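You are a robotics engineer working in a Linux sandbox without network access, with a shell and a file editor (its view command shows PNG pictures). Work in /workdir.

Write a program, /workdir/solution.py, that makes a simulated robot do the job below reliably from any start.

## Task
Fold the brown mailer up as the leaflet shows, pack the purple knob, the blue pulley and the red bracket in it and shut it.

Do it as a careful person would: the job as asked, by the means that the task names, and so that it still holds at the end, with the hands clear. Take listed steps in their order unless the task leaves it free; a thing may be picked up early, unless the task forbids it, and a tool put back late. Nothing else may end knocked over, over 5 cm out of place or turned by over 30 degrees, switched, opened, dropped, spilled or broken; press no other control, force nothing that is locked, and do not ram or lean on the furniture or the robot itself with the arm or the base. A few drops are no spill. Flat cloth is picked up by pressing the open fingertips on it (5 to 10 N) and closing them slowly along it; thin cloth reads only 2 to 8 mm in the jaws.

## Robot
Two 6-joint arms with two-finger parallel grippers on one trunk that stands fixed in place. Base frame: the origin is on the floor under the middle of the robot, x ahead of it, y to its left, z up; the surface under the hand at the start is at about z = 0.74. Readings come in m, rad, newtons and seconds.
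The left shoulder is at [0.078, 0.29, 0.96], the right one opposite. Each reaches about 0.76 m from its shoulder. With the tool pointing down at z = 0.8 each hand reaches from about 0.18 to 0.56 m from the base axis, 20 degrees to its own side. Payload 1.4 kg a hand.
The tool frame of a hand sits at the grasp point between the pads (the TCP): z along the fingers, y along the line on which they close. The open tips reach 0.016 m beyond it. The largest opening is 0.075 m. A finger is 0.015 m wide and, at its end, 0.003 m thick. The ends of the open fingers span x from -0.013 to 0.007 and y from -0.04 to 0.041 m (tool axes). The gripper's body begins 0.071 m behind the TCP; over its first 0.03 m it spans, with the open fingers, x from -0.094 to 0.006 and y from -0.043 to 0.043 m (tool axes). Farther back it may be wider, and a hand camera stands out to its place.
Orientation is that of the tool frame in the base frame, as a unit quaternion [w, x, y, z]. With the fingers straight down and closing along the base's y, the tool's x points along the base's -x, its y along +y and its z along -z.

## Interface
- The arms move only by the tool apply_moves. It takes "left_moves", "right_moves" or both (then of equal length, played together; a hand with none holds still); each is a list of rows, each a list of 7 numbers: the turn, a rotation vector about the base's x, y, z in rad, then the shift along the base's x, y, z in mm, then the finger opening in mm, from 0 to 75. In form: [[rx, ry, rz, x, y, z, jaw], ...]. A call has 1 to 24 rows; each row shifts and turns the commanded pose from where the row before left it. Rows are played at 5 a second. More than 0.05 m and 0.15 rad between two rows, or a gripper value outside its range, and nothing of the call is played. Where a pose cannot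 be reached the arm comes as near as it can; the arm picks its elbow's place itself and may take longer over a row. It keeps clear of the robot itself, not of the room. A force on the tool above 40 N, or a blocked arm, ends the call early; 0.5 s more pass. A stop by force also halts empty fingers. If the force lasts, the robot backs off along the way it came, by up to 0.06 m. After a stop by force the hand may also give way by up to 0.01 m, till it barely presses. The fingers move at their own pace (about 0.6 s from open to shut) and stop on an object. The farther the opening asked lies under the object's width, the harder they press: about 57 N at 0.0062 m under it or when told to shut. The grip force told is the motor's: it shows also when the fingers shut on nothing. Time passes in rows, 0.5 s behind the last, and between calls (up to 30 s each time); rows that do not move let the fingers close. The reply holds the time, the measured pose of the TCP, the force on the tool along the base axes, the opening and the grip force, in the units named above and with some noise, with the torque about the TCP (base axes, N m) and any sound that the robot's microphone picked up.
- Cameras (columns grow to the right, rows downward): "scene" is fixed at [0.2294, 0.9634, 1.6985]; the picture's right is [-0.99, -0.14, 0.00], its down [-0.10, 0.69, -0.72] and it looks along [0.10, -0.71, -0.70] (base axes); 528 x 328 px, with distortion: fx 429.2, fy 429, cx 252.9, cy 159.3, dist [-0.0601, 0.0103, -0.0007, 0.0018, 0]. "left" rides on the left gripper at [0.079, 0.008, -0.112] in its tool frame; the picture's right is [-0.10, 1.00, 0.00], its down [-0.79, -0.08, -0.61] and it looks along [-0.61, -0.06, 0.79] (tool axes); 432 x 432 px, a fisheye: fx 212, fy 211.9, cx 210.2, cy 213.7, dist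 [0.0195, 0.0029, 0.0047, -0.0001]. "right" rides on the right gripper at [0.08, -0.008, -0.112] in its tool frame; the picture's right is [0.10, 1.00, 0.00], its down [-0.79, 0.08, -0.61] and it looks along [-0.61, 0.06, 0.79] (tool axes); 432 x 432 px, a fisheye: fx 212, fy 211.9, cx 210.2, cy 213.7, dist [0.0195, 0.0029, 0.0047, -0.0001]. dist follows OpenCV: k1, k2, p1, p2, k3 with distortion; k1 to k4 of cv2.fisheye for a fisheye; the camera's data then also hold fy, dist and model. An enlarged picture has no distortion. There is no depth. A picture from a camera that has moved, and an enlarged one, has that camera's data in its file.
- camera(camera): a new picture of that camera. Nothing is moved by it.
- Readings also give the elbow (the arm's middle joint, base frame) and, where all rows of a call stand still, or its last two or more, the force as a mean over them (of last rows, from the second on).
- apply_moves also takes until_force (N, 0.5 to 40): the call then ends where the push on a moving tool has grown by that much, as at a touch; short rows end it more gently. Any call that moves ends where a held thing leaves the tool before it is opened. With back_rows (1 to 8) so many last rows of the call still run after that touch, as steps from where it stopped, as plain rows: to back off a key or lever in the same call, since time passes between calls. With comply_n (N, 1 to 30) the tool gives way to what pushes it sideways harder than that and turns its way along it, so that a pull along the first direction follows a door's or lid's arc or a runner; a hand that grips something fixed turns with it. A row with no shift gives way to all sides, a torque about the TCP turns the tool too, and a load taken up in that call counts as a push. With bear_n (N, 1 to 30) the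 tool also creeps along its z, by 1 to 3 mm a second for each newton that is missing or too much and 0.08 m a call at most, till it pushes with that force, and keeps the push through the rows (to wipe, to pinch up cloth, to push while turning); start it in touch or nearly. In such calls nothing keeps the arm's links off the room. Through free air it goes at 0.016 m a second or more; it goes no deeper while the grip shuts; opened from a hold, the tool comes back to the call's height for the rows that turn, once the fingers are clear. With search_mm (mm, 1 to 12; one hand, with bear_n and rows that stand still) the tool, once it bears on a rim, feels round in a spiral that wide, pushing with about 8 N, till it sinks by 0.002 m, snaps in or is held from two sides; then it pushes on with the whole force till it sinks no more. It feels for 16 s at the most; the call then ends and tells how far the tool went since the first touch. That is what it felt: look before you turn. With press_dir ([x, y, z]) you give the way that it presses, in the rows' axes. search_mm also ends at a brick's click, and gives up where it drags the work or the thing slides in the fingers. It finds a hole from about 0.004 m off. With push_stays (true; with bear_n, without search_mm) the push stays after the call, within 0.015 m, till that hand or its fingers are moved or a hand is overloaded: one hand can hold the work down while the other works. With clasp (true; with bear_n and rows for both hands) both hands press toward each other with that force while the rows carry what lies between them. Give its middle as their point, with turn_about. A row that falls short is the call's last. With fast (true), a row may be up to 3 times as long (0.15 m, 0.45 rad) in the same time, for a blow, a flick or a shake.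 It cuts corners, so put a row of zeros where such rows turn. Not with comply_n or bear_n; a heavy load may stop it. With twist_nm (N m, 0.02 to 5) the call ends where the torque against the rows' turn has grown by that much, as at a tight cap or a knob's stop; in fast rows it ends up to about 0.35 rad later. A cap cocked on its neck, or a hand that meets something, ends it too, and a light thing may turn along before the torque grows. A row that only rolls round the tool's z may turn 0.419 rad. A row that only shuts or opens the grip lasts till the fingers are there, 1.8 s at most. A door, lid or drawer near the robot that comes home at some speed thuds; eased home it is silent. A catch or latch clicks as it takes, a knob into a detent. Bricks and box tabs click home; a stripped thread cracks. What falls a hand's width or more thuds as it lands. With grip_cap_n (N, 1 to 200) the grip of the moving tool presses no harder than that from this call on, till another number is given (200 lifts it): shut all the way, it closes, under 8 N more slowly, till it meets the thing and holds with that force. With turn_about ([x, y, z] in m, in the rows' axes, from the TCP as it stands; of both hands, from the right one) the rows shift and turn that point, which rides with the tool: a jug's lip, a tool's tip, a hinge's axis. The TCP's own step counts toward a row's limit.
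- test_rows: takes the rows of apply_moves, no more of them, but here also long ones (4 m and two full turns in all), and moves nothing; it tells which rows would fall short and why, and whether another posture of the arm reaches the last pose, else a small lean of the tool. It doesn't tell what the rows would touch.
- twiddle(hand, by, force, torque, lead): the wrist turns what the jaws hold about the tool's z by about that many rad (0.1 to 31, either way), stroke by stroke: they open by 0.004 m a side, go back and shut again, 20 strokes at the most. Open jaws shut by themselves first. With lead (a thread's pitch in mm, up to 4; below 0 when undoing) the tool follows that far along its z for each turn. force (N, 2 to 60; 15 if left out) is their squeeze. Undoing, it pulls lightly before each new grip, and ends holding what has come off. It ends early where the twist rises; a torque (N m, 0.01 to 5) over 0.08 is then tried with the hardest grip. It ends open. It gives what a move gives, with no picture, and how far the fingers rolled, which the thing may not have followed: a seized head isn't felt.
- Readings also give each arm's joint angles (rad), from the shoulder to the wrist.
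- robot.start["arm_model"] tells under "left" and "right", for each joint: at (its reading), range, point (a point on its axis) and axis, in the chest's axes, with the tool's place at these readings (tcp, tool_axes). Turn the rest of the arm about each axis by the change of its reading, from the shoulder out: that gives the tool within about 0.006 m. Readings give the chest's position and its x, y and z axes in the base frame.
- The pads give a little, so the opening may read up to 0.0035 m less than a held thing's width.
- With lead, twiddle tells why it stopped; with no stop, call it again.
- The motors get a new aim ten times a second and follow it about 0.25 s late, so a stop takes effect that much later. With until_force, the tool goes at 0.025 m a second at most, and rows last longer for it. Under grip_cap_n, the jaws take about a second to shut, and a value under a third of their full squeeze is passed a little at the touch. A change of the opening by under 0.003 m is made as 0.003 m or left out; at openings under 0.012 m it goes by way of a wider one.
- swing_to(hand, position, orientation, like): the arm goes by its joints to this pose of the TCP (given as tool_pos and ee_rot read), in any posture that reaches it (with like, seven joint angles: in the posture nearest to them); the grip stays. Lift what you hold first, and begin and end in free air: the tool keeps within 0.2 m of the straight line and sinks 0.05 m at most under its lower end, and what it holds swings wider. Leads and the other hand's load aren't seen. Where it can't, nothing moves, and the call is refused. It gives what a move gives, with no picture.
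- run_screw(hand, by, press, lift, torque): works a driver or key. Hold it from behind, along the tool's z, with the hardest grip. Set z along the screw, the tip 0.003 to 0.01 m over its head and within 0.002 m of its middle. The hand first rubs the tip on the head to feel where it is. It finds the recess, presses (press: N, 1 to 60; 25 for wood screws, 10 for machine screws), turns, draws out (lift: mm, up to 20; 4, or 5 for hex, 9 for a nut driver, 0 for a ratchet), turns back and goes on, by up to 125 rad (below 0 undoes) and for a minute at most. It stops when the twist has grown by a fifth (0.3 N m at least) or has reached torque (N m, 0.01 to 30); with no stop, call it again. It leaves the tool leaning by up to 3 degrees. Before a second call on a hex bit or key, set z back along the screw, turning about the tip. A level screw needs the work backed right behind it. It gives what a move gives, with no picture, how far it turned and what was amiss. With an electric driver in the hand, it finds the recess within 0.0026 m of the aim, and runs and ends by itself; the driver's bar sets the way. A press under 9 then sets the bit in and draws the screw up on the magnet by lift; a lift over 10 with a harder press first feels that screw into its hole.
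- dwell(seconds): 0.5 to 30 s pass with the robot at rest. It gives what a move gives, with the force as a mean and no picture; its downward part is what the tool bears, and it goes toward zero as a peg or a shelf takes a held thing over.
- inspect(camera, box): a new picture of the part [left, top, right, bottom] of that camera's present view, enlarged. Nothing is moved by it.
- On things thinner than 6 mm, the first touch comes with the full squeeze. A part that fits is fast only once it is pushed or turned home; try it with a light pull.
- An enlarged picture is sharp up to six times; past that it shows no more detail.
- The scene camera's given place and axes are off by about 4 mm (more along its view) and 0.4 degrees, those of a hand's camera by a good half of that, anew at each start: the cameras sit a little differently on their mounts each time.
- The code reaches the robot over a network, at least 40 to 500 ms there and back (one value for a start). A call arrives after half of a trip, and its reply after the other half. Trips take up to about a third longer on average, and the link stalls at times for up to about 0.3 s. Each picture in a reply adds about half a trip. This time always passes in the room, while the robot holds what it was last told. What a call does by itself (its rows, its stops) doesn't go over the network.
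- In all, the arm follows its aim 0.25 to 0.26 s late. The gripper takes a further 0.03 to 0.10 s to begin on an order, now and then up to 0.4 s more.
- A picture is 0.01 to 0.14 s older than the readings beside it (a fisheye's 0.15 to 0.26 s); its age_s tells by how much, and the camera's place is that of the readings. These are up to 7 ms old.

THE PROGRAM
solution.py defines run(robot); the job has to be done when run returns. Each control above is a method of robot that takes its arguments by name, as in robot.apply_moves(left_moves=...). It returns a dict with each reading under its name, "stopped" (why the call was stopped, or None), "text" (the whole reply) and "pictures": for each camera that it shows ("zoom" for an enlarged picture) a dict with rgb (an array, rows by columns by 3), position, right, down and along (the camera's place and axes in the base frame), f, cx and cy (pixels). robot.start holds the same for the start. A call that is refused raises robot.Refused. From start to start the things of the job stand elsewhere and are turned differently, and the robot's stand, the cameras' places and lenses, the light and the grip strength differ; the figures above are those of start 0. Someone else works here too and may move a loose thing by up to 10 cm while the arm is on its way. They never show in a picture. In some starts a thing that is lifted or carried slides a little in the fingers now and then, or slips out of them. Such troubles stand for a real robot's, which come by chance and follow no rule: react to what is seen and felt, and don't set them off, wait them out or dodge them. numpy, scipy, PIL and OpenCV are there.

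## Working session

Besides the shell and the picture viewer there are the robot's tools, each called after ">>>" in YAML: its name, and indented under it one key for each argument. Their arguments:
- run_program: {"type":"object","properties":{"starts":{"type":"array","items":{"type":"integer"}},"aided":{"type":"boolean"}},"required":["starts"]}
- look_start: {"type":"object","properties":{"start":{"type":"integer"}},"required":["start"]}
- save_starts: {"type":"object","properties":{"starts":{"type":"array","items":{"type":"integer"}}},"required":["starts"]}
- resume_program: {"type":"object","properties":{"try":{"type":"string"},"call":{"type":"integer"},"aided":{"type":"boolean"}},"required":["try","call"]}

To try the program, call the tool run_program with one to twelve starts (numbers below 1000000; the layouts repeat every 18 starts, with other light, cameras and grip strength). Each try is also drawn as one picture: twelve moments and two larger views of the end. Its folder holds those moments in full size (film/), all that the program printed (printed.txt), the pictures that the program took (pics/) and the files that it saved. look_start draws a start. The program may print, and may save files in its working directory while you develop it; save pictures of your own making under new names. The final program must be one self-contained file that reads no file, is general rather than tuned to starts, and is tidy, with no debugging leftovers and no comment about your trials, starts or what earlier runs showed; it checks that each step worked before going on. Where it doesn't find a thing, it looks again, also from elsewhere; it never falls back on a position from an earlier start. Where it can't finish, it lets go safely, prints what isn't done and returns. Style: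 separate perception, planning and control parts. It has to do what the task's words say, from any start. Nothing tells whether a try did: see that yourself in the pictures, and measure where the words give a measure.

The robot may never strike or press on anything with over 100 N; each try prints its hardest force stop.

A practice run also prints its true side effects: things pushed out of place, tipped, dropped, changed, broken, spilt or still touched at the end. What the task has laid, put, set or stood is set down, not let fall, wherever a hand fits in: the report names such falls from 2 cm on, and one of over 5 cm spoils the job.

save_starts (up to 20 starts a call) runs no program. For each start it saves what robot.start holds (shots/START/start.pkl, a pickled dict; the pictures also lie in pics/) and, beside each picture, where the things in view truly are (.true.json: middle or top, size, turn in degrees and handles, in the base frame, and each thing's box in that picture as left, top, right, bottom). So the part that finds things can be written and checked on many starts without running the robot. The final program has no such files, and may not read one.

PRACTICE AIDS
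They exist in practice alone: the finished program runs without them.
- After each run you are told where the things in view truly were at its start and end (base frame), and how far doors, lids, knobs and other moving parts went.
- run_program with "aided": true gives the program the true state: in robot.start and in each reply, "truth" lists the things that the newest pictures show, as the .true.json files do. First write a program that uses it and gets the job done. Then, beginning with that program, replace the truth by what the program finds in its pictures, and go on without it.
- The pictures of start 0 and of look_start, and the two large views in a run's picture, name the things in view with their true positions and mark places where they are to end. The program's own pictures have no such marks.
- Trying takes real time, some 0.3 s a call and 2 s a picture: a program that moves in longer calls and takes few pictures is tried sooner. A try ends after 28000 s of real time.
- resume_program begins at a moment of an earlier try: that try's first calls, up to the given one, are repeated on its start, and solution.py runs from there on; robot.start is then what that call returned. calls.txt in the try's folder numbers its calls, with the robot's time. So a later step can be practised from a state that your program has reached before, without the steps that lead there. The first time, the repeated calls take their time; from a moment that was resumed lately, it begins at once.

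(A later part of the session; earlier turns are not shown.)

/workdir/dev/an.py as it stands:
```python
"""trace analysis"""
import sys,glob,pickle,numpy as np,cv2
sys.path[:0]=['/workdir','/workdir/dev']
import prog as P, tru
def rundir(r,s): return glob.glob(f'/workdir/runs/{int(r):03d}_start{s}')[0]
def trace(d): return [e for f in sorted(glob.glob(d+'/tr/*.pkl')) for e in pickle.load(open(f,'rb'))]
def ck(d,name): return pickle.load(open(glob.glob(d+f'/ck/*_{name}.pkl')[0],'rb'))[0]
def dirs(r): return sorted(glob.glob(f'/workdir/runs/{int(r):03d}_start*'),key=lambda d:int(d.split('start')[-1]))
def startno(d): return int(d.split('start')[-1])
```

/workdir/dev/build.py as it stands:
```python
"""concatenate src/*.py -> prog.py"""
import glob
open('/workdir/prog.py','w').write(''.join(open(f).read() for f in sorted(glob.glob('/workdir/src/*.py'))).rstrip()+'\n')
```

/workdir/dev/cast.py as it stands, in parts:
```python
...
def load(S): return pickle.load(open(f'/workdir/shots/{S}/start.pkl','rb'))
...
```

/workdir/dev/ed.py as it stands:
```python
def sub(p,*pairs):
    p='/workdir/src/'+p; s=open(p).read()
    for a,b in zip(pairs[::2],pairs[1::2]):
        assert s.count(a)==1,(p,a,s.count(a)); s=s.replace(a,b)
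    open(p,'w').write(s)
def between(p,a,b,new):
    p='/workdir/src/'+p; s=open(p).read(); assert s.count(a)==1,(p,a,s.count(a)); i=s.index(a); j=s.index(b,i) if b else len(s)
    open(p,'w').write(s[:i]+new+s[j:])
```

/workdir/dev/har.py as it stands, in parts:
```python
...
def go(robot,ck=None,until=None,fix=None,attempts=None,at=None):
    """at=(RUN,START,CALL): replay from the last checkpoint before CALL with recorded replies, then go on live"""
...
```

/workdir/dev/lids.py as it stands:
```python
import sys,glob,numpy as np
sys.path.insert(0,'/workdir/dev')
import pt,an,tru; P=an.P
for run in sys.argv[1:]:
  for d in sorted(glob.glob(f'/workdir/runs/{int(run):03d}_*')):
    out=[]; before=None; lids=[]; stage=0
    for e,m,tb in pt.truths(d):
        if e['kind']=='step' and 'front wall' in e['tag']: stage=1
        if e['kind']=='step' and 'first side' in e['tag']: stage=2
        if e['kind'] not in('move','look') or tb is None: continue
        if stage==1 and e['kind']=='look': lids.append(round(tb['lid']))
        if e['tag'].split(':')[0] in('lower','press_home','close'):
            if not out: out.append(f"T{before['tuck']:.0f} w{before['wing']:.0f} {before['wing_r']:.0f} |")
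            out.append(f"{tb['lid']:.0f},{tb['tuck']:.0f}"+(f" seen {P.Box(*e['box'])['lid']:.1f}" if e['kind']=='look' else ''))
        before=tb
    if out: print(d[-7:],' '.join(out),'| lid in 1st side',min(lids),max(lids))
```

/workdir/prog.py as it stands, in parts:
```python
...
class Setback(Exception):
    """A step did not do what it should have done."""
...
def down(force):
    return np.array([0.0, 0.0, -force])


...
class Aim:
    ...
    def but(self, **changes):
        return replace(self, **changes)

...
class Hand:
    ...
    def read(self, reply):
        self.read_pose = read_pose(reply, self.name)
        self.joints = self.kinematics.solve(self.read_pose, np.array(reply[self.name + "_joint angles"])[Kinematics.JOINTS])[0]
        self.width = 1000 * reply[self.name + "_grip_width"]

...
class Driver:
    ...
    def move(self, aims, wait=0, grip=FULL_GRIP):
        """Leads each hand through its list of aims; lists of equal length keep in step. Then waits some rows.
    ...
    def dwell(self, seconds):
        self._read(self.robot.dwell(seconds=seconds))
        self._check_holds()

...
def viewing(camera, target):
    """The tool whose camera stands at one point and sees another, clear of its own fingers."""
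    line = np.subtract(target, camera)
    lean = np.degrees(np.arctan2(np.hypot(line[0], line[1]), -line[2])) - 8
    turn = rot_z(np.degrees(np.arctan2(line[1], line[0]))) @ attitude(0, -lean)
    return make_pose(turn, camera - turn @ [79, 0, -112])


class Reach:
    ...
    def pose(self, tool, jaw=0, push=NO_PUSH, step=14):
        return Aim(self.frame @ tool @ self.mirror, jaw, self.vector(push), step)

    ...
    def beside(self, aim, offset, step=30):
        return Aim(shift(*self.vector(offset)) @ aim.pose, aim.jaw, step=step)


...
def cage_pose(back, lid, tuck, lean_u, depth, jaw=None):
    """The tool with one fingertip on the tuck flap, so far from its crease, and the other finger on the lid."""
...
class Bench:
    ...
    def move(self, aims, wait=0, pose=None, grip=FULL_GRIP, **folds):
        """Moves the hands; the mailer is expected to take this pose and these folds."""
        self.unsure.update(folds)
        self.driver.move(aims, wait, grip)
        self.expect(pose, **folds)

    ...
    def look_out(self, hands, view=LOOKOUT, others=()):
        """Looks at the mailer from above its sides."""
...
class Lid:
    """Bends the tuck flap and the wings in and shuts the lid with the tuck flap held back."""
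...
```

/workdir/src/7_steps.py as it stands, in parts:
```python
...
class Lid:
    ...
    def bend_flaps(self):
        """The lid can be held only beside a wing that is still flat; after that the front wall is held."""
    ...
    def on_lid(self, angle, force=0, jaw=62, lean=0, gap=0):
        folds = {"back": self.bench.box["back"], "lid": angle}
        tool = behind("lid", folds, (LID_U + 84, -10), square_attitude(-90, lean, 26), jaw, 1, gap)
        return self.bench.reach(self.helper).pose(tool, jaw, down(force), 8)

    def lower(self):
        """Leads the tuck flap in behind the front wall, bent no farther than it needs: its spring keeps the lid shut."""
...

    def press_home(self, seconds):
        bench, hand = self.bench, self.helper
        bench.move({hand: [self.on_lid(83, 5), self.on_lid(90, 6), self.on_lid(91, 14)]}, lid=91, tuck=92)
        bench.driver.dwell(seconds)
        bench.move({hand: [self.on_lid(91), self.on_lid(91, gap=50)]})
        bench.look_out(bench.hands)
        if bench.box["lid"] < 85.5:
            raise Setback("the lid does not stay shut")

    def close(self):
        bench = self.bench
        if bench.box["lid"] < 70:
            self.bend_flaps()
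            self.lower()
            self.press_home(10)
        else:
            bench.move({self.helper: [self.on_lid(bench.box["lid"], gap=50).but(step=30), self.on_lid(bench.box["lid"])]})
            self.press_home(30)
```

```bash
cd /workdir; python3 dev/pt.py 76 281749 470 483 lid,tuck,back,front,wing,wing_r 2>&1 | cut -c1-260 | tail -16; sed -n 150,180p src/5_planning.py
```

```text
470 709s lower:2285 T(368,-43,-5) d[-3,3,0,0,0,0] F90 B90 L5/0 T142/130 w92 wR91 o90 oR90 t82 tR81 i97 iR98 fe90 feR90 be90 beR90 |R e-2,-2,-12 r1 w26.8
472 714s lower:2289 T(369,-43,-5) d[-2,3,0,0,0,0] L79/72 T126/130 |R e-3,-1,-4 r1 w36.5
474 716s lower:2294 T(366,-43,-5) d[-5,3,0,0,0,0] L76 T100 |R e7,-2,-5 r2 w62.3
476 718s press_home:2298 T(366,-42,-5) d[-5,3,0,0,0,0] L91 T89/92 |R e8,-4,-4 r3 w62.0
479 731s press_home:2300 T(365,-43,-5) d[-6,3,0,0,0,0] L88/91 T92 |R e1,-2,-1 r0 w62.2
481 733s press_home:2301 T(365,-42,-5) d[-6,3,0,0,0,0] |L e1,3,-3 r0 w0.0 |R e-4,0,-2 r0 w62.2
483 733s LOOK press_home:2301 T(365,-42,-5) d[-1,3,0,0,0,0] fit 497 0.92
   # 483 STEP shutting the lid True
483 733s shutting the lid T(365,-42,-5) d[-1,3,0,0,0,0]

def curl_pose(outer, top, inner, lean_v, jaw=0, gap=None):
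    """The tool whose inner finger leads the inner wall round, and its opening.

    With a gap, the jaws open until the other finger stands that far off the outer wall.
    """
    folds = {"outer": outer, "top": top, "inner": inner}
    turn = attitude(0, np.interp(outer + top, [60, 135], [-12, -24]), lean_v)
    for _ in range(1 if gap is None else 4):
        tool = behind("inner", folds, (-22, INNER_V + 42), turn, jaw, -1)
        if gap is not None:
            points = transform(tool, finger_points(jaw, 1))
            low = points[points[:, 2] < max(60, points[:, 2].min() + 1)]
            jaw = float(np.clip(jaw + (99.7 + gap - low[:, 1].min()) / cosd(lean_v), 0, 74))
    return tool, jaw


def cage_pose(back, lid, tuck, lean_u, depth, jaw=None):
    """The tool with one fingertip on the tuck flap, so far from its crease, and the other finger on the lid."""
    folds = {"back": back, "lid": lid, "tuck": tuck}
    turn = square_attitude(-90, lean_u, 26)
    across = turn[:, 1] * np.sign(turn[0, 1])
    fingertip = transform(panel_pose("tuck", folds), [TUCK_U + depth, -10, 0])
    if jaw is None:
        frame = panel_pose("lid", folds)
        to_corner = transform(frame, [240, -10, 0]) - fingertip
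        jaw = float(np.clip(max(to_corner @ frame[:3, 2] / (across @ frame[:3, 2]), to_corner @ across), 8, 74))
    return make_pose(turn, fingertip + across * jaw / 2 - turn @ PAD_MIDDLE), jaw


def pressing(hand, frame, u, v, turn, force):
```

```bash
cd /workdir && sed -n 464,483p runs/076_start281749/calls.txt | cut -c1-150; ls runs/076_start281749/ck
```

```text
464 702.3 s apply_moves
465 702.4 s camera
466 702.6 s camera
467 703.3 s test_rows
468 706.3 s apply_moves
469 706.5 s test_rows
470 709.0 s apply_moves
471 709.1 s test_rows
472 713.6 s apply_moves
473 713.7 s test_rows
474 715.5 s apply_moves
475 715.6 s test_rows
476 717.6 s apply_moves
477 728.2 s dwell
478 728.3 s test_rows
479 730.9 s apply_moves
480 731.1 s test_rows
481 733.1 s apply_moves
482 733.2 s camera
483 733.5 s camera
0028_survey.pkl
0086_make_room.pkl
0140_back_wall.pkl
0156_front_wall.pkl
0225_first_side.pkl
0292_second_side.pkl
0387_pack.pkl
0483_shut.pkl
```

```bash
cd /workdir && python3 - <<'EOF'
import sys; sys.path.insert(0,'dev')
from ed import *
s=open('src/7_steps.py').read()
i=s.index('    def press_home(self, seconds):')
s=s[:i]+'''    def press_home(self, seconds):
        """Held shut, the lid's crease loses some of its spring."""
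        bench, hand = self.bench, self.helper
        bench.move({hand: [self.on_lid(83, 5), self.on_lid(90, 6), self.on_lid(91, 14)]}, lid=91, tuck=92)
        bench.driver.dwell(seconds)
        bench.move({hand: [self.on_lid(91), self.on_lid(91, gap=50)]})
        bench.look_out(bench.hands)

    def close(self):
        bench = self.bench
        if bench.box["lid"] < 70:
            self.bend_flaps()
            self.lower()
            self.press_home(10)
        if bench.box["lid"] < 87.5:
            angle = min(bench.box["lid"], 83)
            bench.move({self.helper: [self.on_lid(angle, gap=50).but(step=30), self.on_lid(angle)]})
            self.press_home(30)
        if bench.box["lid"] < 85.5:
            raise Setback("the lid does not stay shut")
'''
open('src/7_steps.py','w').write(s)
EOF
python3 dev/build.py; cat > solution.py <<'EOF'
import sys
sys.path.insert(0,'/workdir/dev')
import har
def run(robot): har.go(robot,at=(76,281749,468))
EOF
```

```text
(no output)
```

>>> resume_program:
  try: "076_start281749"
  call: 468
  aided: true

```text
start 281749: the program ran to its end; ended at 779 s after 26 calls; force stops 0; side effects: none; picture: runs/077_start281749/film.png
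truly, at the start (base frame, m): brown mailer middle [0.369, -0.002, 0.741], turned -97.0 degrees; purple knob middle [0.638, 0.151, 0.75], turned -125.0 degrees; brown mailer inside top [0.373, -0.003, 0.743], turned -97.0 degrees; blue pulley middle [0.572, -0.274, 0.75], turned 41.0 degrees; red bracket middle [0.464, -0.272, 0.75], turned 70.0 degrees; brown mailer right inner wall middle [0.346, -0.192, 0.741], turned to 0.0 degrees (shut 90.0, open 0.0); brown mailer front wall middle [0.28, 0.009, 0.741], turned to 0.0 degrees (shut 90.0, open 0.0); brown mailer left front ear middle [0.296, 0.13, 0.741], turned to -0.0 degrees (shut 90.0, open 0.0); brown mailer right wall top middle [0.35, -0.161, 0.741], turned to 0.0 degrees (shut 90.0, open 0.0); brown mailer right outer wall middle [0.353, -0.129, 0.741], turned to 0.0 degrees (shut 90.0, open 0.0); brown mailer right front ear middle [0.266, -0.113, 0.741], turned to -0.0 degrees (shut 90.0, open 0.0); brown mailer left outer wall middle [0.385, 0.124, 0.741], turned to 0.0 degrees (shut 90.0, open 0.0); brown mailer left wall top middle [0.389, 0.157, 0.741], turned to 0.0 degrees (shut 90.0, open 0.0); brown mailer right back ear middle [0.443, -0.134, 0.741], turned to 0.0 degrees (shut 90.0, open 0.0); crank middle [0.456, -0.36, 0.766], turned 90.0 degrees; brown mailer left inner wall middle [0.393, 0.188, 0.741], turned to 0.0 degrees (shut 90.0, open 0.0)
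truly, at the end (base frame, m): brown mailer middle [0.365, -0.043, 0.741], turned -95.0 degrees; red bracket middle [0.345, 0.004, 0.753], turned 88.0 degrees; brown mailer right wall top middle [0.356, -0.138, 0.8], turned to 80.7 degrees (shut 90.0, open 0.0); brown mailer left wall top middle [0.373, 0.051, 0.8], turned to 82.5 degrees (shut 90.0, open 0.0); brown mailer right lid wing middle [0.355, -0.13, 0.784], turned to 90.9 degrees (shut 90.0, open 0.0); brown mailer left lid wing middle [0.37, 0.042, 0.784], turned to 92.5 degrees (shut 90.0, open 0.0); brown mailer right outer wall middle [0.356, -0.142, 0.771], turned to 89.6 degrees (shut 90.0, open 0.0); brown mailer right inner wall middle [0.357, -0.135, 0.772], turned to 98.5 degrees (shut 90.0, open 0.0); brown mailer left outer wall middle [0.374, 0.055, 0.771], turned to 89.6 degrees (shut 90.0, open 0.0); brown mailer lid middle [0.366, -0.044, 0.805], turned to 83.9 degrees (shut 90.0, open 0.0); brown mailer tuck flap middle [0.307, -0.038, 0.785], turned to 95.0 degrees (shut 90.0, open 0.0); brown mailer front wall middle [0.303, -0.038, 0.77], turned to 89.4 degrees (shut 90.0, open 0.0); brown mailer back wall middle [0.426, -0.049, 0.771], turned to 90.7 degrees (shut 90.0, open 0.0); crank middle [0.456, -0.362, 0.766], turned 90.0 degrees; spool pinion middle [0.525, -0.348, 0.774], turned -89.0 degrees; spacer tube middle [0.457, -0.452, 0.763], turned -90.0 degrees
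truly, parts that move: brown mailer right inner wall turns from 90 (shut) to 0 (open) degrees: 0 at the start, 0 to 110.4 on the way, 98.5 at the end; brown mailer front wall turns from 90 (shut) to 0 (open) degrees: 0 at the start, 0 to 90.1 on the way, 89.4 at the end; brown mailer left front ear turns from 90 (shut) to 0 (open) degrees: -0 at the start, -0 to 171.3 on the way, 89.5 at the end; brown mailer right wall top turns from 90 (shut) to 0 (open) degrees: 0 at the start, -0.1 to 98.2 on the way, 80.7 at the end; brown mailer right outer wall turns from 90 (shut) to 0 (open) degrees: 0 at the start, -1.4 to 90.4 on the way, 89.6 at the end; brown mailer right front ear turns from 90 (shut) to 0 (open) degrees: -0 at the start, -0.2 to 162.4 on the way, 89.5 at the end; brown mailer left outer wall turns from 90 (shut) to 0 (open) degrees: 0 at the start, 0 to 90.4 on the way, 89.6 at the end; brown mailer left wall top turns from 90 (shut) to 0 (open) degrees: 0 at the start, 0 to 98.3 on the way, 82.5 at the end
t 778.8 calls 494 cpu 9
```

```bash
cd /workdir; cat runs/077_start281749/printed.txt; python3 dev/pt.py 77 281749 468 500 lid,tuck,back,front,wing,wing_r 2>&1 | cut -c1-200 | tail -22; python3 - <<'EOF'
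import sys,glob,pickle; sys.path[:0]=['/workdir','/workdir/dev']
for f in sorted(glob.glob('/workdir/runs/077_start281749/rec/*.pkl')):
    n,kw,r=pickle.load(open(f,'rb'))
    if isinstance(r,dict) and 'truth' in r and 't' in r:
        T={t['name']:t for t in r['truth']}
        o={k[13:]:{a:b for a,b in v.items() if a in('turned_to','turn_deg','angle','joint_deg')} for k,v in T.items() if k.endswith(('r lid','tuck flap'))}
        print(f[-8:-4],n,r['t'],o)
print([t for t in r['truth'] if 'lid' in t['name']][:1])
EOF
```

```text
t 778.8 calls 494 cpu 9
468 706s lower:2283 T(368,-43,-5) d[-3,3,0,0,0,0] F90 B90 T77/93 w93 wR91 o90 oR90 t82 tR81 i97 iR98 fe90 be90 beR90 |L e-2,2,-4 r1 w0.0 |R e-1,-2,-2 r1 w32.4
470 713s lower:2285 T(367,-43,-5) d[-4,3,0,0,0,0] L5/0 T142/130 |R e-2,-3,-12 r1 w26.9
472 718s lower:2289 T(369,-43,-5) d[-2,3,0,0,0,0] L79/72 T127 feR90 |R e-3,-1,-4 r0 w36.5
474 720s lower:2294 T(366,-43,-5) d[-5,3,0,0,0,0] T100 |R e7,-2,-5 r2 w61.6
476 721s press_home:2299 T(365,-42,-5) d[-6,3,0,0,0,0] L91 T88/92 |R e7,-3,-4 r3 w61.3
479 735s press_home:2301 T(365,-43,-5) d[-6,3,0,0,0,0] L84/91 T95 |R e1,-2,-1 r0 w61.4
481 737s press_home:2302 T(365,-43,-5) d[-6,3,0,0,0,0] |L e1,3,-4 r0 w0.0 |R e-5,0,-3 r0 w61.4
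483 737s LOOK press_home:2302 T(365,-43,-5) d[-2,4,0,0,0,0] T95/88 fit 510 0.93
485 742s close:2312 T(365,-43,-5) d[-2,4,0,0,0,0] |R e-3,-2,-3 r1 w61.4
487 743s press_home:2299 T(364,-44,-5) d[-2,2,0,0,0,0] L92 T88/92 |R e-1,-5,-3 r2 w61.1
490 777s press_home:2301 T(365,-43,-5) d[-2,3,0,0,0,0] L84/91 T95 |R e1,1,-2 r0 w61.4
492 779s press_home:2302 T(365,-43,-5) d[-2,3,0,0,0,0] |L e2,2,3 r1 w0.0 |R e0,-2,-3 r0 w61.4
494 779s LOOK press_home:2302 T(365,-43,-5) d[-1,3,0,0,0,0] T95/88 fit 497 0.92
   # 494 STEP shutting the lid True
494 779s shutting the lid T(365,-43,-5) d[-1,3,0,0,0,0]
0389 apply_moves 571.0 {'tuck flap': {}, 'lid': {}}
0393 apply_moves 577.3 {'tuck flap': {}, 'lid': {}}
0395 apply_moves 580.1 {'lid': {}, 'tuck flap': {}}
0397 apply_moves 582.4 {'lid': {}, 'tuck flap': {}}
0400 apply_moves 588.5 {'lid': {}, 'tuck flap': {}}
0402 apply_moves 591.3 {'tuck flap': {}, 'lid': {}}
0404 apply_moves 594.9 {'tuck flap': {}, 'lid': {}}
0405 dwell 601.5 {'tuck flap': {}, 'lid': {}}
0407 apply_moves 604.0 {'lid': {}, 'tuck flap': {}}
0409 apply_moves 609.6 {'lid': {}, 'tuck flap': {}}
0412 apply_moves 615.8 {'lid': {}, 'tuck flap': {}}
0414 apply_moves 617.4 {'lid': {}, 'tuck flap': {}}
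0416 apply_moves 621.6 {'lid': {}, 'tuck flap': {}}
0417 dwell 628.2 {'lid': {}, 'tuck flap': {}}
0419 apply_moves 630.4 {'lid': {}, 'tuck flap': {}}
0421 apply_moves 636.0 {'lid': {}, 'tuck flap': {}}
0423 apply_moves 637.1 {'lid': {}, 'tuck flap': {}}
0426 apply_moves 641.0 {'lid': {}, 'tuck flap': {}}
0429 apply_moves 645.1 {'lid': {}, 'tuck flap': {}}
0431 apply_moves 647.7 {'tuck flap': {}, 'lid': {}}
0433 apply_moves 653.3 {'tuck flap': {}, 'lid': {}}
0435 apply_moves 654.7 {'tuck flap': {}, 'lid': {}}
0439 apply_moves 659.7 {'lid': {}}
0441 apply_moves 662.1 {'lid': {}}
0443 apply_moves 667.7 {'lid': {}}
0445 apply_moves 669.2 {}
0447 apply_moves 673.9 {'lid': {}, 'tuck flap': {}}
0448 dwell 680.5 {'lid': {}, 'tuck flap': {}}
0450 apply_moves 682.7 {}
0452 apply_moves 688.3 {'lid': {}}
0454 apply_moves 689.4 {'lid': {}}
0457 apply_moves 693.3 {'tuck flap': {}}
0460 apply_moves 697.1 {'lid': {}}
0462 apply_moves 699.9 {'lid': {}, 'tuck flap': {}}
0464 apply_moves 702.3 {'tuck flap': {}, 'lid': {}}
0468 apply_moves 706.3 {'tuck flap': {}, 'lid': {}}
0470 apply_moves 713.0 {'tuck flap': {}, 'lid': {}}
0472 apply_moves 717.5 {'tuck flap': {}, 'lid': {}}
0474 apply_moves 719.5 {'tuck flap': {}, 'lid': {}}
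0476 apply_moves 721.4 {'lid': {}, 'tuck flap': {}}
0477 dwell 732.1 {'lid': {}, 'tuck flap': {}}
0479 apply_moves 734.8 {'lid': {}, 'tuck flap': {}}
0481 apply_moves 737.0 {'lid': {}}
0485 apply_moves 741.5 {'tuck flap': {}, 'lid': {}}
0487 apply_moves 743.2 {'tuck flap': {}, 'lid': {}}
0488 dwell 773.8 {'tuck flap': {}, 'lid': {}}
0490 apply_moves 776.6 {'tuck flap': {}, 'lid': {}}
0492 apply_moves 778.8 {'lid': {}}
[{'name': 'brown mailer right lid wing', 'centre': [0.355, -0.13, 0.784], 'handles': [[0.34, -0.128, 0.766]], 'moves': 'turns', 'axis': [0.99, -0.09, -0.09], 'pivot': [0.36, -0.13, 0.805], 'now': 90.9, 'shut_open': [90.0, 0.0]}]
```

```bash
cd /workdir && python3 dev/lids.py 77; grep -n "def move" -A62 src/4_control.py | head -130
```

```text
143:    def move(self, aims, wait=0, grip=FULL_GRIP):
144-        """Leads each hand through its list of aims; lists of equal length keep in step. Then waits some rows.
145-
146-        A lighter grip holds only for the hands that have aims.
147-        """
148-        paths = self._paths(aims, wait)
149-        length, done, restarts = len(next(iter(paths.values()))), 0, 0
150-        orders = {hand: hand.orders(paths[hand]) if hand in paths else [hand.order] * length
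151-                  for hand in (self.hands if grip == FULL_GRIP else paths)}
152-        while done < length:
153-            end = min(done + ROWS_PER_CALL, length)
154-            stop = self._play(orders, done, end, grip)["stopped"]
155-            row = re.search(r"row (\d+)", stop or "")
156-            reached = done + int(row.group(1)) if row else end
157-            for hand, sequence in orders.items():
158-                hand.order = sequence[reached - 1]
159-            for hand, path in paths.items():
160-                hand.aim = path[reached - 1]
161-            if stop:
162-                self._after_stop(stop, restarts)
163-                restarts += 1
164-            done = reached - 1 if stop else end
165-            self._check_holds()
166-
167-    def is_clear(self, hand, aims):
168-        """Whether the robot finds this way within its reach and clear of its own body."""
169-        try:
170-            orders = hand.orders(self._paths({hand: aims}, 0)[hand])
171-        except Setback:
172-            return False
173-        stride = -(-len(orders) // ROWS_PER_CALL)
174-        rows = hand.rows(orders[::-stride][::-1], clipped=False)[0]
175-        return "fall short" not in self.robot.test_rows(**{hand.name + "_moves": rows})["text"]
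176-
177-    def dwell(self, seconds):
178-        self._read(self.robot.dwell(seconds=seconds))
179-        self._check_holds()
180-
181-    def restate(self, hand):
182-        """After a stop the robot's command is known only roughly; a swing to it, in free air, sets it exactly."""
183-        turn = rotation_vector(hand.commanded)
184-        angle = np.linalg.norm(turn)
185-        self._read(self.robot.swing_to(hand=hand.name, position=(hand.commanded[:3, 3] / 1000).tolist(),
186-                                       orientation=np.r_[np.cos(angle / 2), np.sin(angle / 2) * unit(turn)].tolist(),
187-                                       like=np.insert(hand.joints, 2, 0).tolist()))
188-        hand.astray = False
189-
190-    def picture(self, hand):
191-        """A picture from a hand's camera, at the camera's true pose."""
192-        return Picture(self.robot.camera(camera=hand.name)["pictures"][hand.name], hand.arm.camera(hand.joints), hand.gains)
193-
194-    def scene_picture(self):
195-        return Picture(self.robot.camera(camera="scene")["pictures"]["scene"])
196-
197-    @staticmethod
198-    def _paths(aims, wait):
199-        counts = {hand: [start.rows_to(goal) for start, goal in zip([hand.aim] + goals, goals)]
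200-                  for hand, goals in aims.items()}
201-        if len({len(goals) for goals in aims.values()}) == 1:
202-            counts = dict.fromkeys(aims, np.max(list(counts.values()), 0))
203-        paths = {hand: [start.towards(goal, (row + 1) / count)
204-                        for start, goal, count in zip([hand.aim] + goals, goals, counts[hand]) for row in range(count)]
205-                 for hand, goals in aims.items()}Traceback (most recent call last):
  File "/workdir/dev/lids.py", line 16, in <module>
    if out: print(d[-7:],' '.join(out),'| lid in 1st side',min(lids),max(lids))
                                                           ~~~^^^^^^
ValueError: min() iterable argument is empty
```

```bash
cd /workdir && sed -i "s/,'| lid in 1st side',min(lids),max(lids))/)/" dev/lids.py && python3 dev/lids.py 77; cat > dev/exp_lid.py <<'EOF'
import har; from har import P
import numpy as np
def patch(schedule,split=True,force_first=7):
    def lower(self):
        bench, hand = self.bench, self.helper
        reach, back, lid, tuck = bench.reach(hand), bench.box["back"], bench.box["lid"], bench.box["tuck"]
        def cage(lid_angle, tuck_angle, lean, depth, force=0, jaw=None):
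            tool, jaw = P.cage_pose(back, lid_angle, tuck_angle, lean, depth, jaw)
            return reach.pose(tool, jaw, P.down(force), 10)
        def force(a): return np.interp(a, [14, 60], [force_first, 3])
        held=lambda a: np.interp(a,*schedule)
        first = cage(lid, tuck, 0, 24, jaw=32)
        bench.move({self.hand: [bench.reach(self.hand).pose(P.viewing((-110, 380, 220), (20, 0, 80)), step=40)],
                    hand: [reach.beside(first, (-110, 60, 20)), reach.beside(first, (-60, 10, 35)), reach.beside(first, (0, 0, 25))]})
        start=[first, cage(lid + 2, 100, 0, 25, force(lid + 2), 32), cage(lid + 5, held(5), 0, 30, force(lid + 5))]
        closing = [cage(angle, held(angle), lean, 30, force(angle)) for angle, lean in ((14, 0), (24, -2), (36, -8), (48, -16), (60, -24), (70, -30), (76, -33))]
        print([round(a.jaw) for a in start+closing])
        if split:
            bench.move({hand:start},tuck=130)
            for a in closing: bench.move({hand:[a]},lid=72)
        else: bench.move({hand:start+closing},lid=72,wait=2)
        bench.move({hand: [self.on_lid(76, 3, 50, -18), self.on_lid(77, 4)]}, lid=77, tuck=100)
    P.Lid.lower=lower
    def close(self):
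        self.bend_flaps(); self.lower(); self.press_home(5)
    P.Lid.close=close
EOF
cat > solution.py <<'EOF'
import sys
sys.path.insert(0,'/workdir/dev')
import har,exp_lid
exp_lid.patch(([5,24,48],[104,110,120]))
def run(robot): har.go(robot,at=(76,281749,468))
EOF
```

```text
t281749 T77 w93 91 | -0,77 5,142 79,127 77,100 91,88 84,95 84,95 84,95 seen 85.9 85,94 92,88 84,95 84,95 84,95 seen 85.7
```

>>> resume_program:
  try: "076_start281749"
  call: 468
  aided: true

```text
start 281749: the program ran to its end; ended at 738 s after 27 calls; force stops 0; side effects: none; picture: runs/078_start281749/film.png
truly, at the start (base frame, m): brown mailer middle [0.369, -0.002, 0.741], turned -97.0 degrees; purple knob middle [0.638, 0.151, 0.75], turned -125.0 degrees; brown mailer inside top [0.373, -0.003, 0.743], turned -97.0 degrees; blue pulley middle [0.572, -0.274, 0.75], turned 41.0 degrees; red bracket middle [0.464, -0.272, 0.75], turned 70.0 degrees; brown mailer right inner wall middle [0.346, -0.192, 0.741], turned to 0.0 degrees (shut 90.0, open 0.0); brown mailer front wall middle [0.28, 0.009, 0.741], turned to 0.0 degrees (shut 90.0, open 0.0); brown mailer left front ear middle [0.296, 0.13, 0.741], turned to -0.0 degrees (shut 90.0, open 0.0); brown mailer right wall top middle [0.35, -0.161, 0.741], turned to 0.0 degrees (shut 90.0, open 0.0); brown mailer right outer wall middle [0.353, -0.129, 0.741], turned to 0.0 degrees (shut 90.0, open 0.0); brown mailer right front ear middle [0.266, -0.113, 0.741], turned to -0.0 degrees (shut 90.0, open 0.0); brown mailer left outer wall middle [0.385, 0.124, 0.741], turned to 0.0 degrees (shut 90.0, open 0.0); brown mailer left wall top middle [0.389, 0.157, 0.741], turned to 0.0 degrees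 (shut 90.0, open 0.0); brown mailer right back ear middle [0.443, -0.134, 0.741], turned to 0.0 degrees (shut 90.0, open 0.0); crank middle [0.456, -0.36, 0.766], turned 90.0 degrees; brown mailer left inner wall middle [0.393, 0.188, 0.741], turned to 0.0 degrees (shut 90.0, open 0.0)
truly, at the end (base frame, m): brown mailer right wall top middle [0.358, -0.137, 0.8], turned to 80.7 degrees (shut 90.0, open 0.0); brown mailer left wall top middle [0.376, 0.053, 0.8], turned to 82.5 degrees (shut 90.0, open 0.0); brown mailer right lid wing middle [0.358, -0.128, 0.777], turned to 90.9 degrees (shut 90.0, open 0.0); brown mailer left lid wing middle [0.374, 0.044, 0.777], turned to 92.5 degrees (shut 90.0, open 0.0); brown mailer right outer wall middle [0.358, -0.14, 0.771], turned to 89.6 degrees (shut 90.0, open 0.0); brown mailer right inner wall middle [0.359, -0.133, 0.772], turned to 98.5 degrees (shut 90.0, open 0.0); brown mailer left outer wall middle [0.376, 0.056, 0.771], turned to 89.6 degrees (shut 90.0, open 0.0); brown mailer left inner wall middle [0.375, 0.049, 0.772], turned to 96.7 degrees (shut 90.0, open 0.0); brown mailer lid middle [0.367, -0.042, 0.799], turned to 89.6 degrees (shut 90.0, open 0.0); brown mailer tuck flap middle [0.308, -0.036, 0.773], turned to 90.0 degrees (shut 90.0, open 0.0); brown mailer front wall middle [0.305, -0.036, 0.77], turned to 89.3 degrees (shut 90.0, open 0.0); brown mailer back wall middle [0.428, -0.047, 0.771], turned to 91.0 degrees (shut 90.0, open 0.0); crank middle [0.456, -0.362, 0.766], turned 90.0 degrees; spool pinion middle [0.525, -0.348, 0.774], turned -89.0 degrees; spacer tube middle [0.457, -0.452, 0.763], turned -90.0 degrees; bearing plate middle [0.37, -0.47, 0.744], turned -90.0 degrees
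truly, parts that move: brown mailer right inner wall turns from 90 (shut) to 0 (open) degrees: 0 at the start, 0 to 98.5 on the way, 98.5 at the end; brown mailer front wall turns from 90 (shut) to 0 (open) degrees: 0 at the start, 0 to 90.1 on the way, 89.3 at the end; brown mailer left front ear turns from 90 (shut) to 0 (open) degrees: -0 at the start, -0 to -0 on the way, -0 at the end; brown mailer right wall top turns from 90 (shut) to 0 (open) degrees: 0 at the start, 0 to 80.7 on the way, 80.7 at the end; brown mailer right outer wall turns from 90 (shut) to 0 (open) degrees: 0 at the start, 0 to 89.6 on the way, 89.6 at the end; brown mailer right front ear turns from 90 (shut) to 0 (open) degrees: -0 at the start, -0 to -0 on the way, -0 at the end; brown mailer left outer wall turns from 90 (shut) to 0 (open) degrees: 0 at the start, 0 to 89.6 on the way, 89.6 at the end; brown mailer left wall top turns from 90 (shut) to 0 (open) degrees: 0 at the start, 0 to 82.5 on the way, 82.5 at the end
[32, 32, 31, 31, 32, 33, 33, 34, 36, 38]
t 737.1 calls 495 cpu 5
```

```bash
cd /workdir; python3 dev/lids.py 78;  python3 dev/pt.py 78 281749 468 500 lid,tuck 2>&1 | cut -c1-130 | tail -16
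```

```text
t281749 T77 w93 91 | -0,77 6,130 10,130 15,132 27,132 44,132 58,132 73,124 80,123 77,100 91,89 90,90 90,90 90,90 seen 86.9
468 706s lower:13 T(368,-43,-5) d[-3,3,0,0,0,0] F90 B90 T77/93 w93 wR91 o90 oR90 t82 tR81 i97 iR98 fe90 be90 beR90 |L e-2,2,-4 r1 
470 713s lower:19 T(368,-43,-5) d[-3,3,0,0,0,0] L6/0 T130 |R e-3,-2,-13 r1 w30.0
472 714s lower:20 T(368,-43,-5) d[-3,3,0,0,0,0] L10/72 |R e3,-2,-8 r1 w30.1
474 716s lower:20 T(367,-43,-5) d[-3,3,0,0,0,0] L15/72 |R e9,-2,-3 r2 w31.0
476 717s lower:20 T(367,-43,-5) d[-3,3,0,0,0,0] L27/72 |R e9,-3,2 r2 w31.2
478 718s lower:20 T(367,-43,-5) d[-4,3,0,0,0,0] L44/72 |R e1,-2,1 r1 w31.1
480 720s lower:20 T(367,-42,-5) d[-4,4,0,0,0,0] L58/72 |R e0,0,0 r0 w32.5
482 722s lower:20 T(370,-42,-5) d[-1,4,0,0,0,0] L73 T124/130 |R e-2,0,-5 r1 w36.1
484 723s lower:20 T(370,-42,-5) d[-1,4,0,0,0,0] L80/72 |R e-4,0,-5 r1 w36.1
486 725s lower:22 T(368,-42,-5) d[-3,4,0,0,0,0] L77 T100 |R e7,-2,-5 r2 w62.0
488 727s press_home:2299 T(368,-42,-5) d[-3,4,0,0,0,0] L91 T89/92 |R e10,-3,-4 r3 w61.7
491 735s press_home:2301 T(367,-42,-5) d[-4,4,0,0,0,0] |R e2,-2,-2 r1 w61.9
493 737s press_home:2302 T(367,-42,-5) d[-4,4,0,0,0,0] |L e2,2,-1 r0 w0.0 |R e-1,-1,-3 r0 w61.9
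495 737s LOOK press_home:2302 T(367,-42,-5) d[-1,5,0,0,0,0] feR0/90 fit 512 0.93
   # 495 STEP shutting the lid True
495 737s shutting the lid T(367,-42,-5) d[-1,5,0,0,0,0]
```

```bash
cd /workdir && cat > dev/exp_lid.py <<'EOF'
import har; from har import P
import numpy as np
def patch(way,split=True,jaw0=40):
    def lower(self):
        bench, hand = self.bench, self.helper
        reach, back, lid, tuck = bench.reach(hand), bench.box["back"], bench.box["lid"], bench.box["tuck"]
        def cage(lid_angle, tuck_angle, lean, depth, force=0, jaw=None):
            tool, jaw = P.cage_pose(back, lid_angle, tuck_angle, lean, depth, jaw)
            return reach.pose(tool, jaw, P.down(force), 10)
        first = cage(lid, tuck, 0, 30, jaw=jaw0)
        bench.move({self.hand: [bench.reach(self.hand).pose(P.viewing((-110, 380, 220), (20, 0, 80)), step=40)],
                    hand: [reach.beside(first, (-110, 60, 20)), reach.beside(first, (-60, 10, 35)), reach.beside(first, (0, 0, 25))]})
        start=[first, cage(lid + 2, 100, 0, 32, 4, jaw0)]
        closing = [cage(*w) for w in way]
        print([round(a.jaw) for a in start+closing])
        if split:
            bench.move({hand:start},tuck=130)
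            for a in closing: bench.move({hand:[a]},lid=72)
        else: bench.move({hand:start+closing},lid=72,wait=2)
        bench.move({hand: [self.on_lid(76, 3, 50, -18), self.on_lid(77, 4)]}, lid=77, tuck=100)
    P.Lid.lower=lower
    def close(self):
        self.bend_flaps(); self.lower(); self.press_home(5)
    P.Lid.close=close
EOF
cat > solution.py <<'EOF'
import sys
sys.path.insert(0,'/workdir/dev')
import har,exp_lid
exp_lid.patch([(6,106,0,38,5),(14,106,0,38,5),(24,108,-2,38,4),(36,110,-8,37,4),(48,115,-16,35,3),(60,120,-24,32,3),(68,120,-29,30,3),(76,108,-33,30,3)])
def run(robot): har.go(robot,at=(76,281749,468))
EOF
```

```text
(no output)
```

>>> resume_program:
  try: "076_start281749"
  call: 468
  aided: true

```text
start 281749: the program ran to its end; ended at 742 s after 35 calls; force stops 0; side effects: none; picture: runs/079_start281749/film.png
truly, at the start (base frame, m): brown mailer middle [0.369, -0.002, 0.741], turned -97.0 degrees; purple knob middle [0.638, 0.151, 0.75], turned -125.0 degrees; brown mailer inside top [0.373, -0.003, 0.743], turned -97.0 degrees; blue pulley middle [0.572, -0.274, 0.75], turned 41.0 degrees; red bracket middle [0.464, -0.272, 0.75], turned 70.0 degrees; brown mailer right inner wall middle [0.346, -0.192, 0.741], turned to 0.0 degrees (shut 90.0, open 0.0); brown mailer front wall middle [0.28, 0.009, 0.741], turned to 0.0 degrees (shut 90.0, open 0.0); brown mailer left front ear middle [0.296, 0.13, 0.741], turned to -0.0 degrees (shut 90.0, open 0.0); brown mailer right wall top middle [0.35, -0.161, 0.741], turned to 0.0 degrees (shut 90.0, open 0.0); brown mailer right outer wall middle [0.353, -0.129, 0.741], turned to 0.0 degrees (shut 90.0, open 0.0); brown mailer right front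 ear middle [0.266, -0.113, 0.741], turned to -0.0 degrees (shut 90.0, open 0.0); brown mailer left outer wall middle [0.385, 0.124, 0.741], turned to 0.0 degrees (shut 90.0, open 0.0); brown mailer left wall top middle [0.389, 0.157, 0.741], turned to 0.0 degrees (shut 90.0, open 0.0); brown mailer right back ear middle [0.443, -0.134, 0.741], turned to 0.0 degrees (shut 90.0, open 0.0); crank middle [0.456, -0.36, 0.766], turned 90.0 degrees; brown mailer left inner wall middle [0.393, 0.188, 0.741], turned to 0.0 degrees (shut 90.0, open 0.0)
truly, at the end (base frame, m): brown mailer left wall top middle [0.371, 0.054, 0.8], turned to 82.5 degrees (shut 90.0, open 0.0); brown mailer right wall top middle [0.355, -0.136, 0.8], turned to 80.7 degrees (shut 90.0, open 0.0); brown mailer left lid wing middle [0.37, 0.045, 0.778], turned to 92.5 degrees (shut 90.0, open 0.0); brown mailer right lid wing middle [0.355, -0.127, 0.778], turned to 90.9 degrees (shut 90.0, open 0.0); brown mailer left outer wall middle [0.371, 0.057, 0.771], turned to 89.6 degrees (shut 90.0, open 0.0); brown mailer left inner wall middle [0.371, 0.05, 0.772], turned to 96.7 degrees (shut 90.0, open 0.0); brown mailer right outer wall middle [0.355, -0.139, 0.771], turned to 89.6 degrees (shut 90.0, open 0.0); brown mailer right inner wall middle [0.356, -0.132, 0.772], turned to 98.5 degrees (shut 90.0, open 0.0); brown mailer lid middle [0.364, -0.041, 0.799], turned to 89.6 degrees (shut 90.0, open 0.0); brown mailer tuck flap middle [0.305, -0.036, 0.773], turned to 90.0 degrees (shut 90.0, open 0.0); brown mailer front wall middle [0.302, -0.036, 0.77], turned to 89.4 degrees (shut 90.0, open 0.0); brown mailer back wall middle [0.424, -0.046, 0.771], turned to 90.9 degrees (shut 90.0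, open 0.0); crank middle [0.456, -0.362, 0.766], turned 90.0 degrees; spool pinion middle [0.525, -0.348, 0.774], turned -89.0 degrees; bearing plate middle [0.37, -0.47, 0.744], turned -90.0 degrees; spacer tube middle [0.457, -0.452, 0.763], turned -90.0 degrees
truly, parts that move: brown mailer right inner wall turns from 90 (shut) to 0 (open) degrees: 0 at the start, 0 to 98.5 on the way, 98.5 at the end; brown mailer front wall turns from 90 (shut) to 0 (open) degrees: 0 at the start, 0 to 90.1 on the way, 89.4 at the end; brown mailer left front ear turns from 90 (shut) to 0 (open) degrees: -0 at the start, -0 to -0 on the way, -0 at the end; brown mailer right wall top turns from 90 (shut) to 0 (open) degrees: 0 at the start, 0 to 80.7 on the way, 80.7 at the end; brown mailer right outer wall turns from 90 (shut) to 0 (open) degrees: 0 at the start, 0 to 89.6 on the way, 89.6 at the end; brown mailer right front ear turns from 90 (shut) to 0 (open) degrees: -0 at the start, -0 to -0 on the way, -0 at the end; brown mailer left outer wall turns from 90 (shut) to 0 (open) degrees: 0 at the start, 0 to 89.6 on the way, 89.6 at the end; brown mailer left wall top turns from 90 (shut) to 0 (open) degrees: 0 at the start, 0 to 82.5 on the way, 82.5 at the end
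replay differs at 468 _play:980
[40, 40, 38, 39, 41, 41, 39, 36, 36, 41]
t 741.9 calls 503 cpu 6
```

```bash
cd /workdir; python3 dev/lids.py 79;  python3 dev/pt.py 79 281749 469 492 lid,tuck 2>&1 | cut -c1-130 | tail -16
```

```text
t281749 T77 w93 91 | -0,77 4,115 6,124 8,124 14,125 25,126 37,133 49,136 66,133 75,126 75,101 91,88 90,90 90,90 90,90 seen 87.1
470 712s lower:17 T(368,-43,-5) d[-3,3,0,0,0,0] F90 B90 L4/0 T115/130 w93 wR91 o90 oR90 t82 tR81 i97 iR98 fe90 be90 beR90 |R e1,-1
472 714s lower:18 T(368,-43,-5) d[-3,3,0,0,0,0] T124/130 |R e-1,-2,-9 r1 w37.4
474 715s lower:18 T(368,-43,-5) d[-3,3,0,0,0,0] L8/72 |R e5,-2,-5 r1 w37.6
476 716s lower:18 T(368,-43,-5) d[-3,3,0,0,0,0] L14/72 |R e10,-1,0 r2 w40.9
478 717s lower:18 T(368,-43,-5) d[-3,3,0,0,0,0] L25/72 T126/130 |R e10,-1,4 r2 w40.9
   # 480 apply_moves stop stopped in row 3 (right hand): the held thing left the tool; the commanded pose is now the measured one 
482 721s lower:18 T(362,-41,-5) d[-9,5,0,0,0,0] L37/72 T133/130 |R e5,1,4 r2 w38.2
   # 484 apply_moves stop stopped in row 2 (right hand): the held thing left the tool; the commanded pose is now the measured one 
486 723s lower:18 T(362,-40,-5) d[-9,5,0,0,0,0] L49/72 |R e4,2,8 r2 w35.6
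488 725s lower:18 T(364,-40,-5) d[-8,5,0,0,0,0] L66/72 |R e-2,1,-1 r1 w35.8
490 726s lower:18 T(364,-41,-5) d[-7,5,0,0,0,0] L75 T126/130 |R e0,2,0 r1 w39.4
492 728s lower:20 T(364,-41,-5) d[-7,5,0,0,0,0] T101 |R e7,-1,-3 r2 w61.6
```

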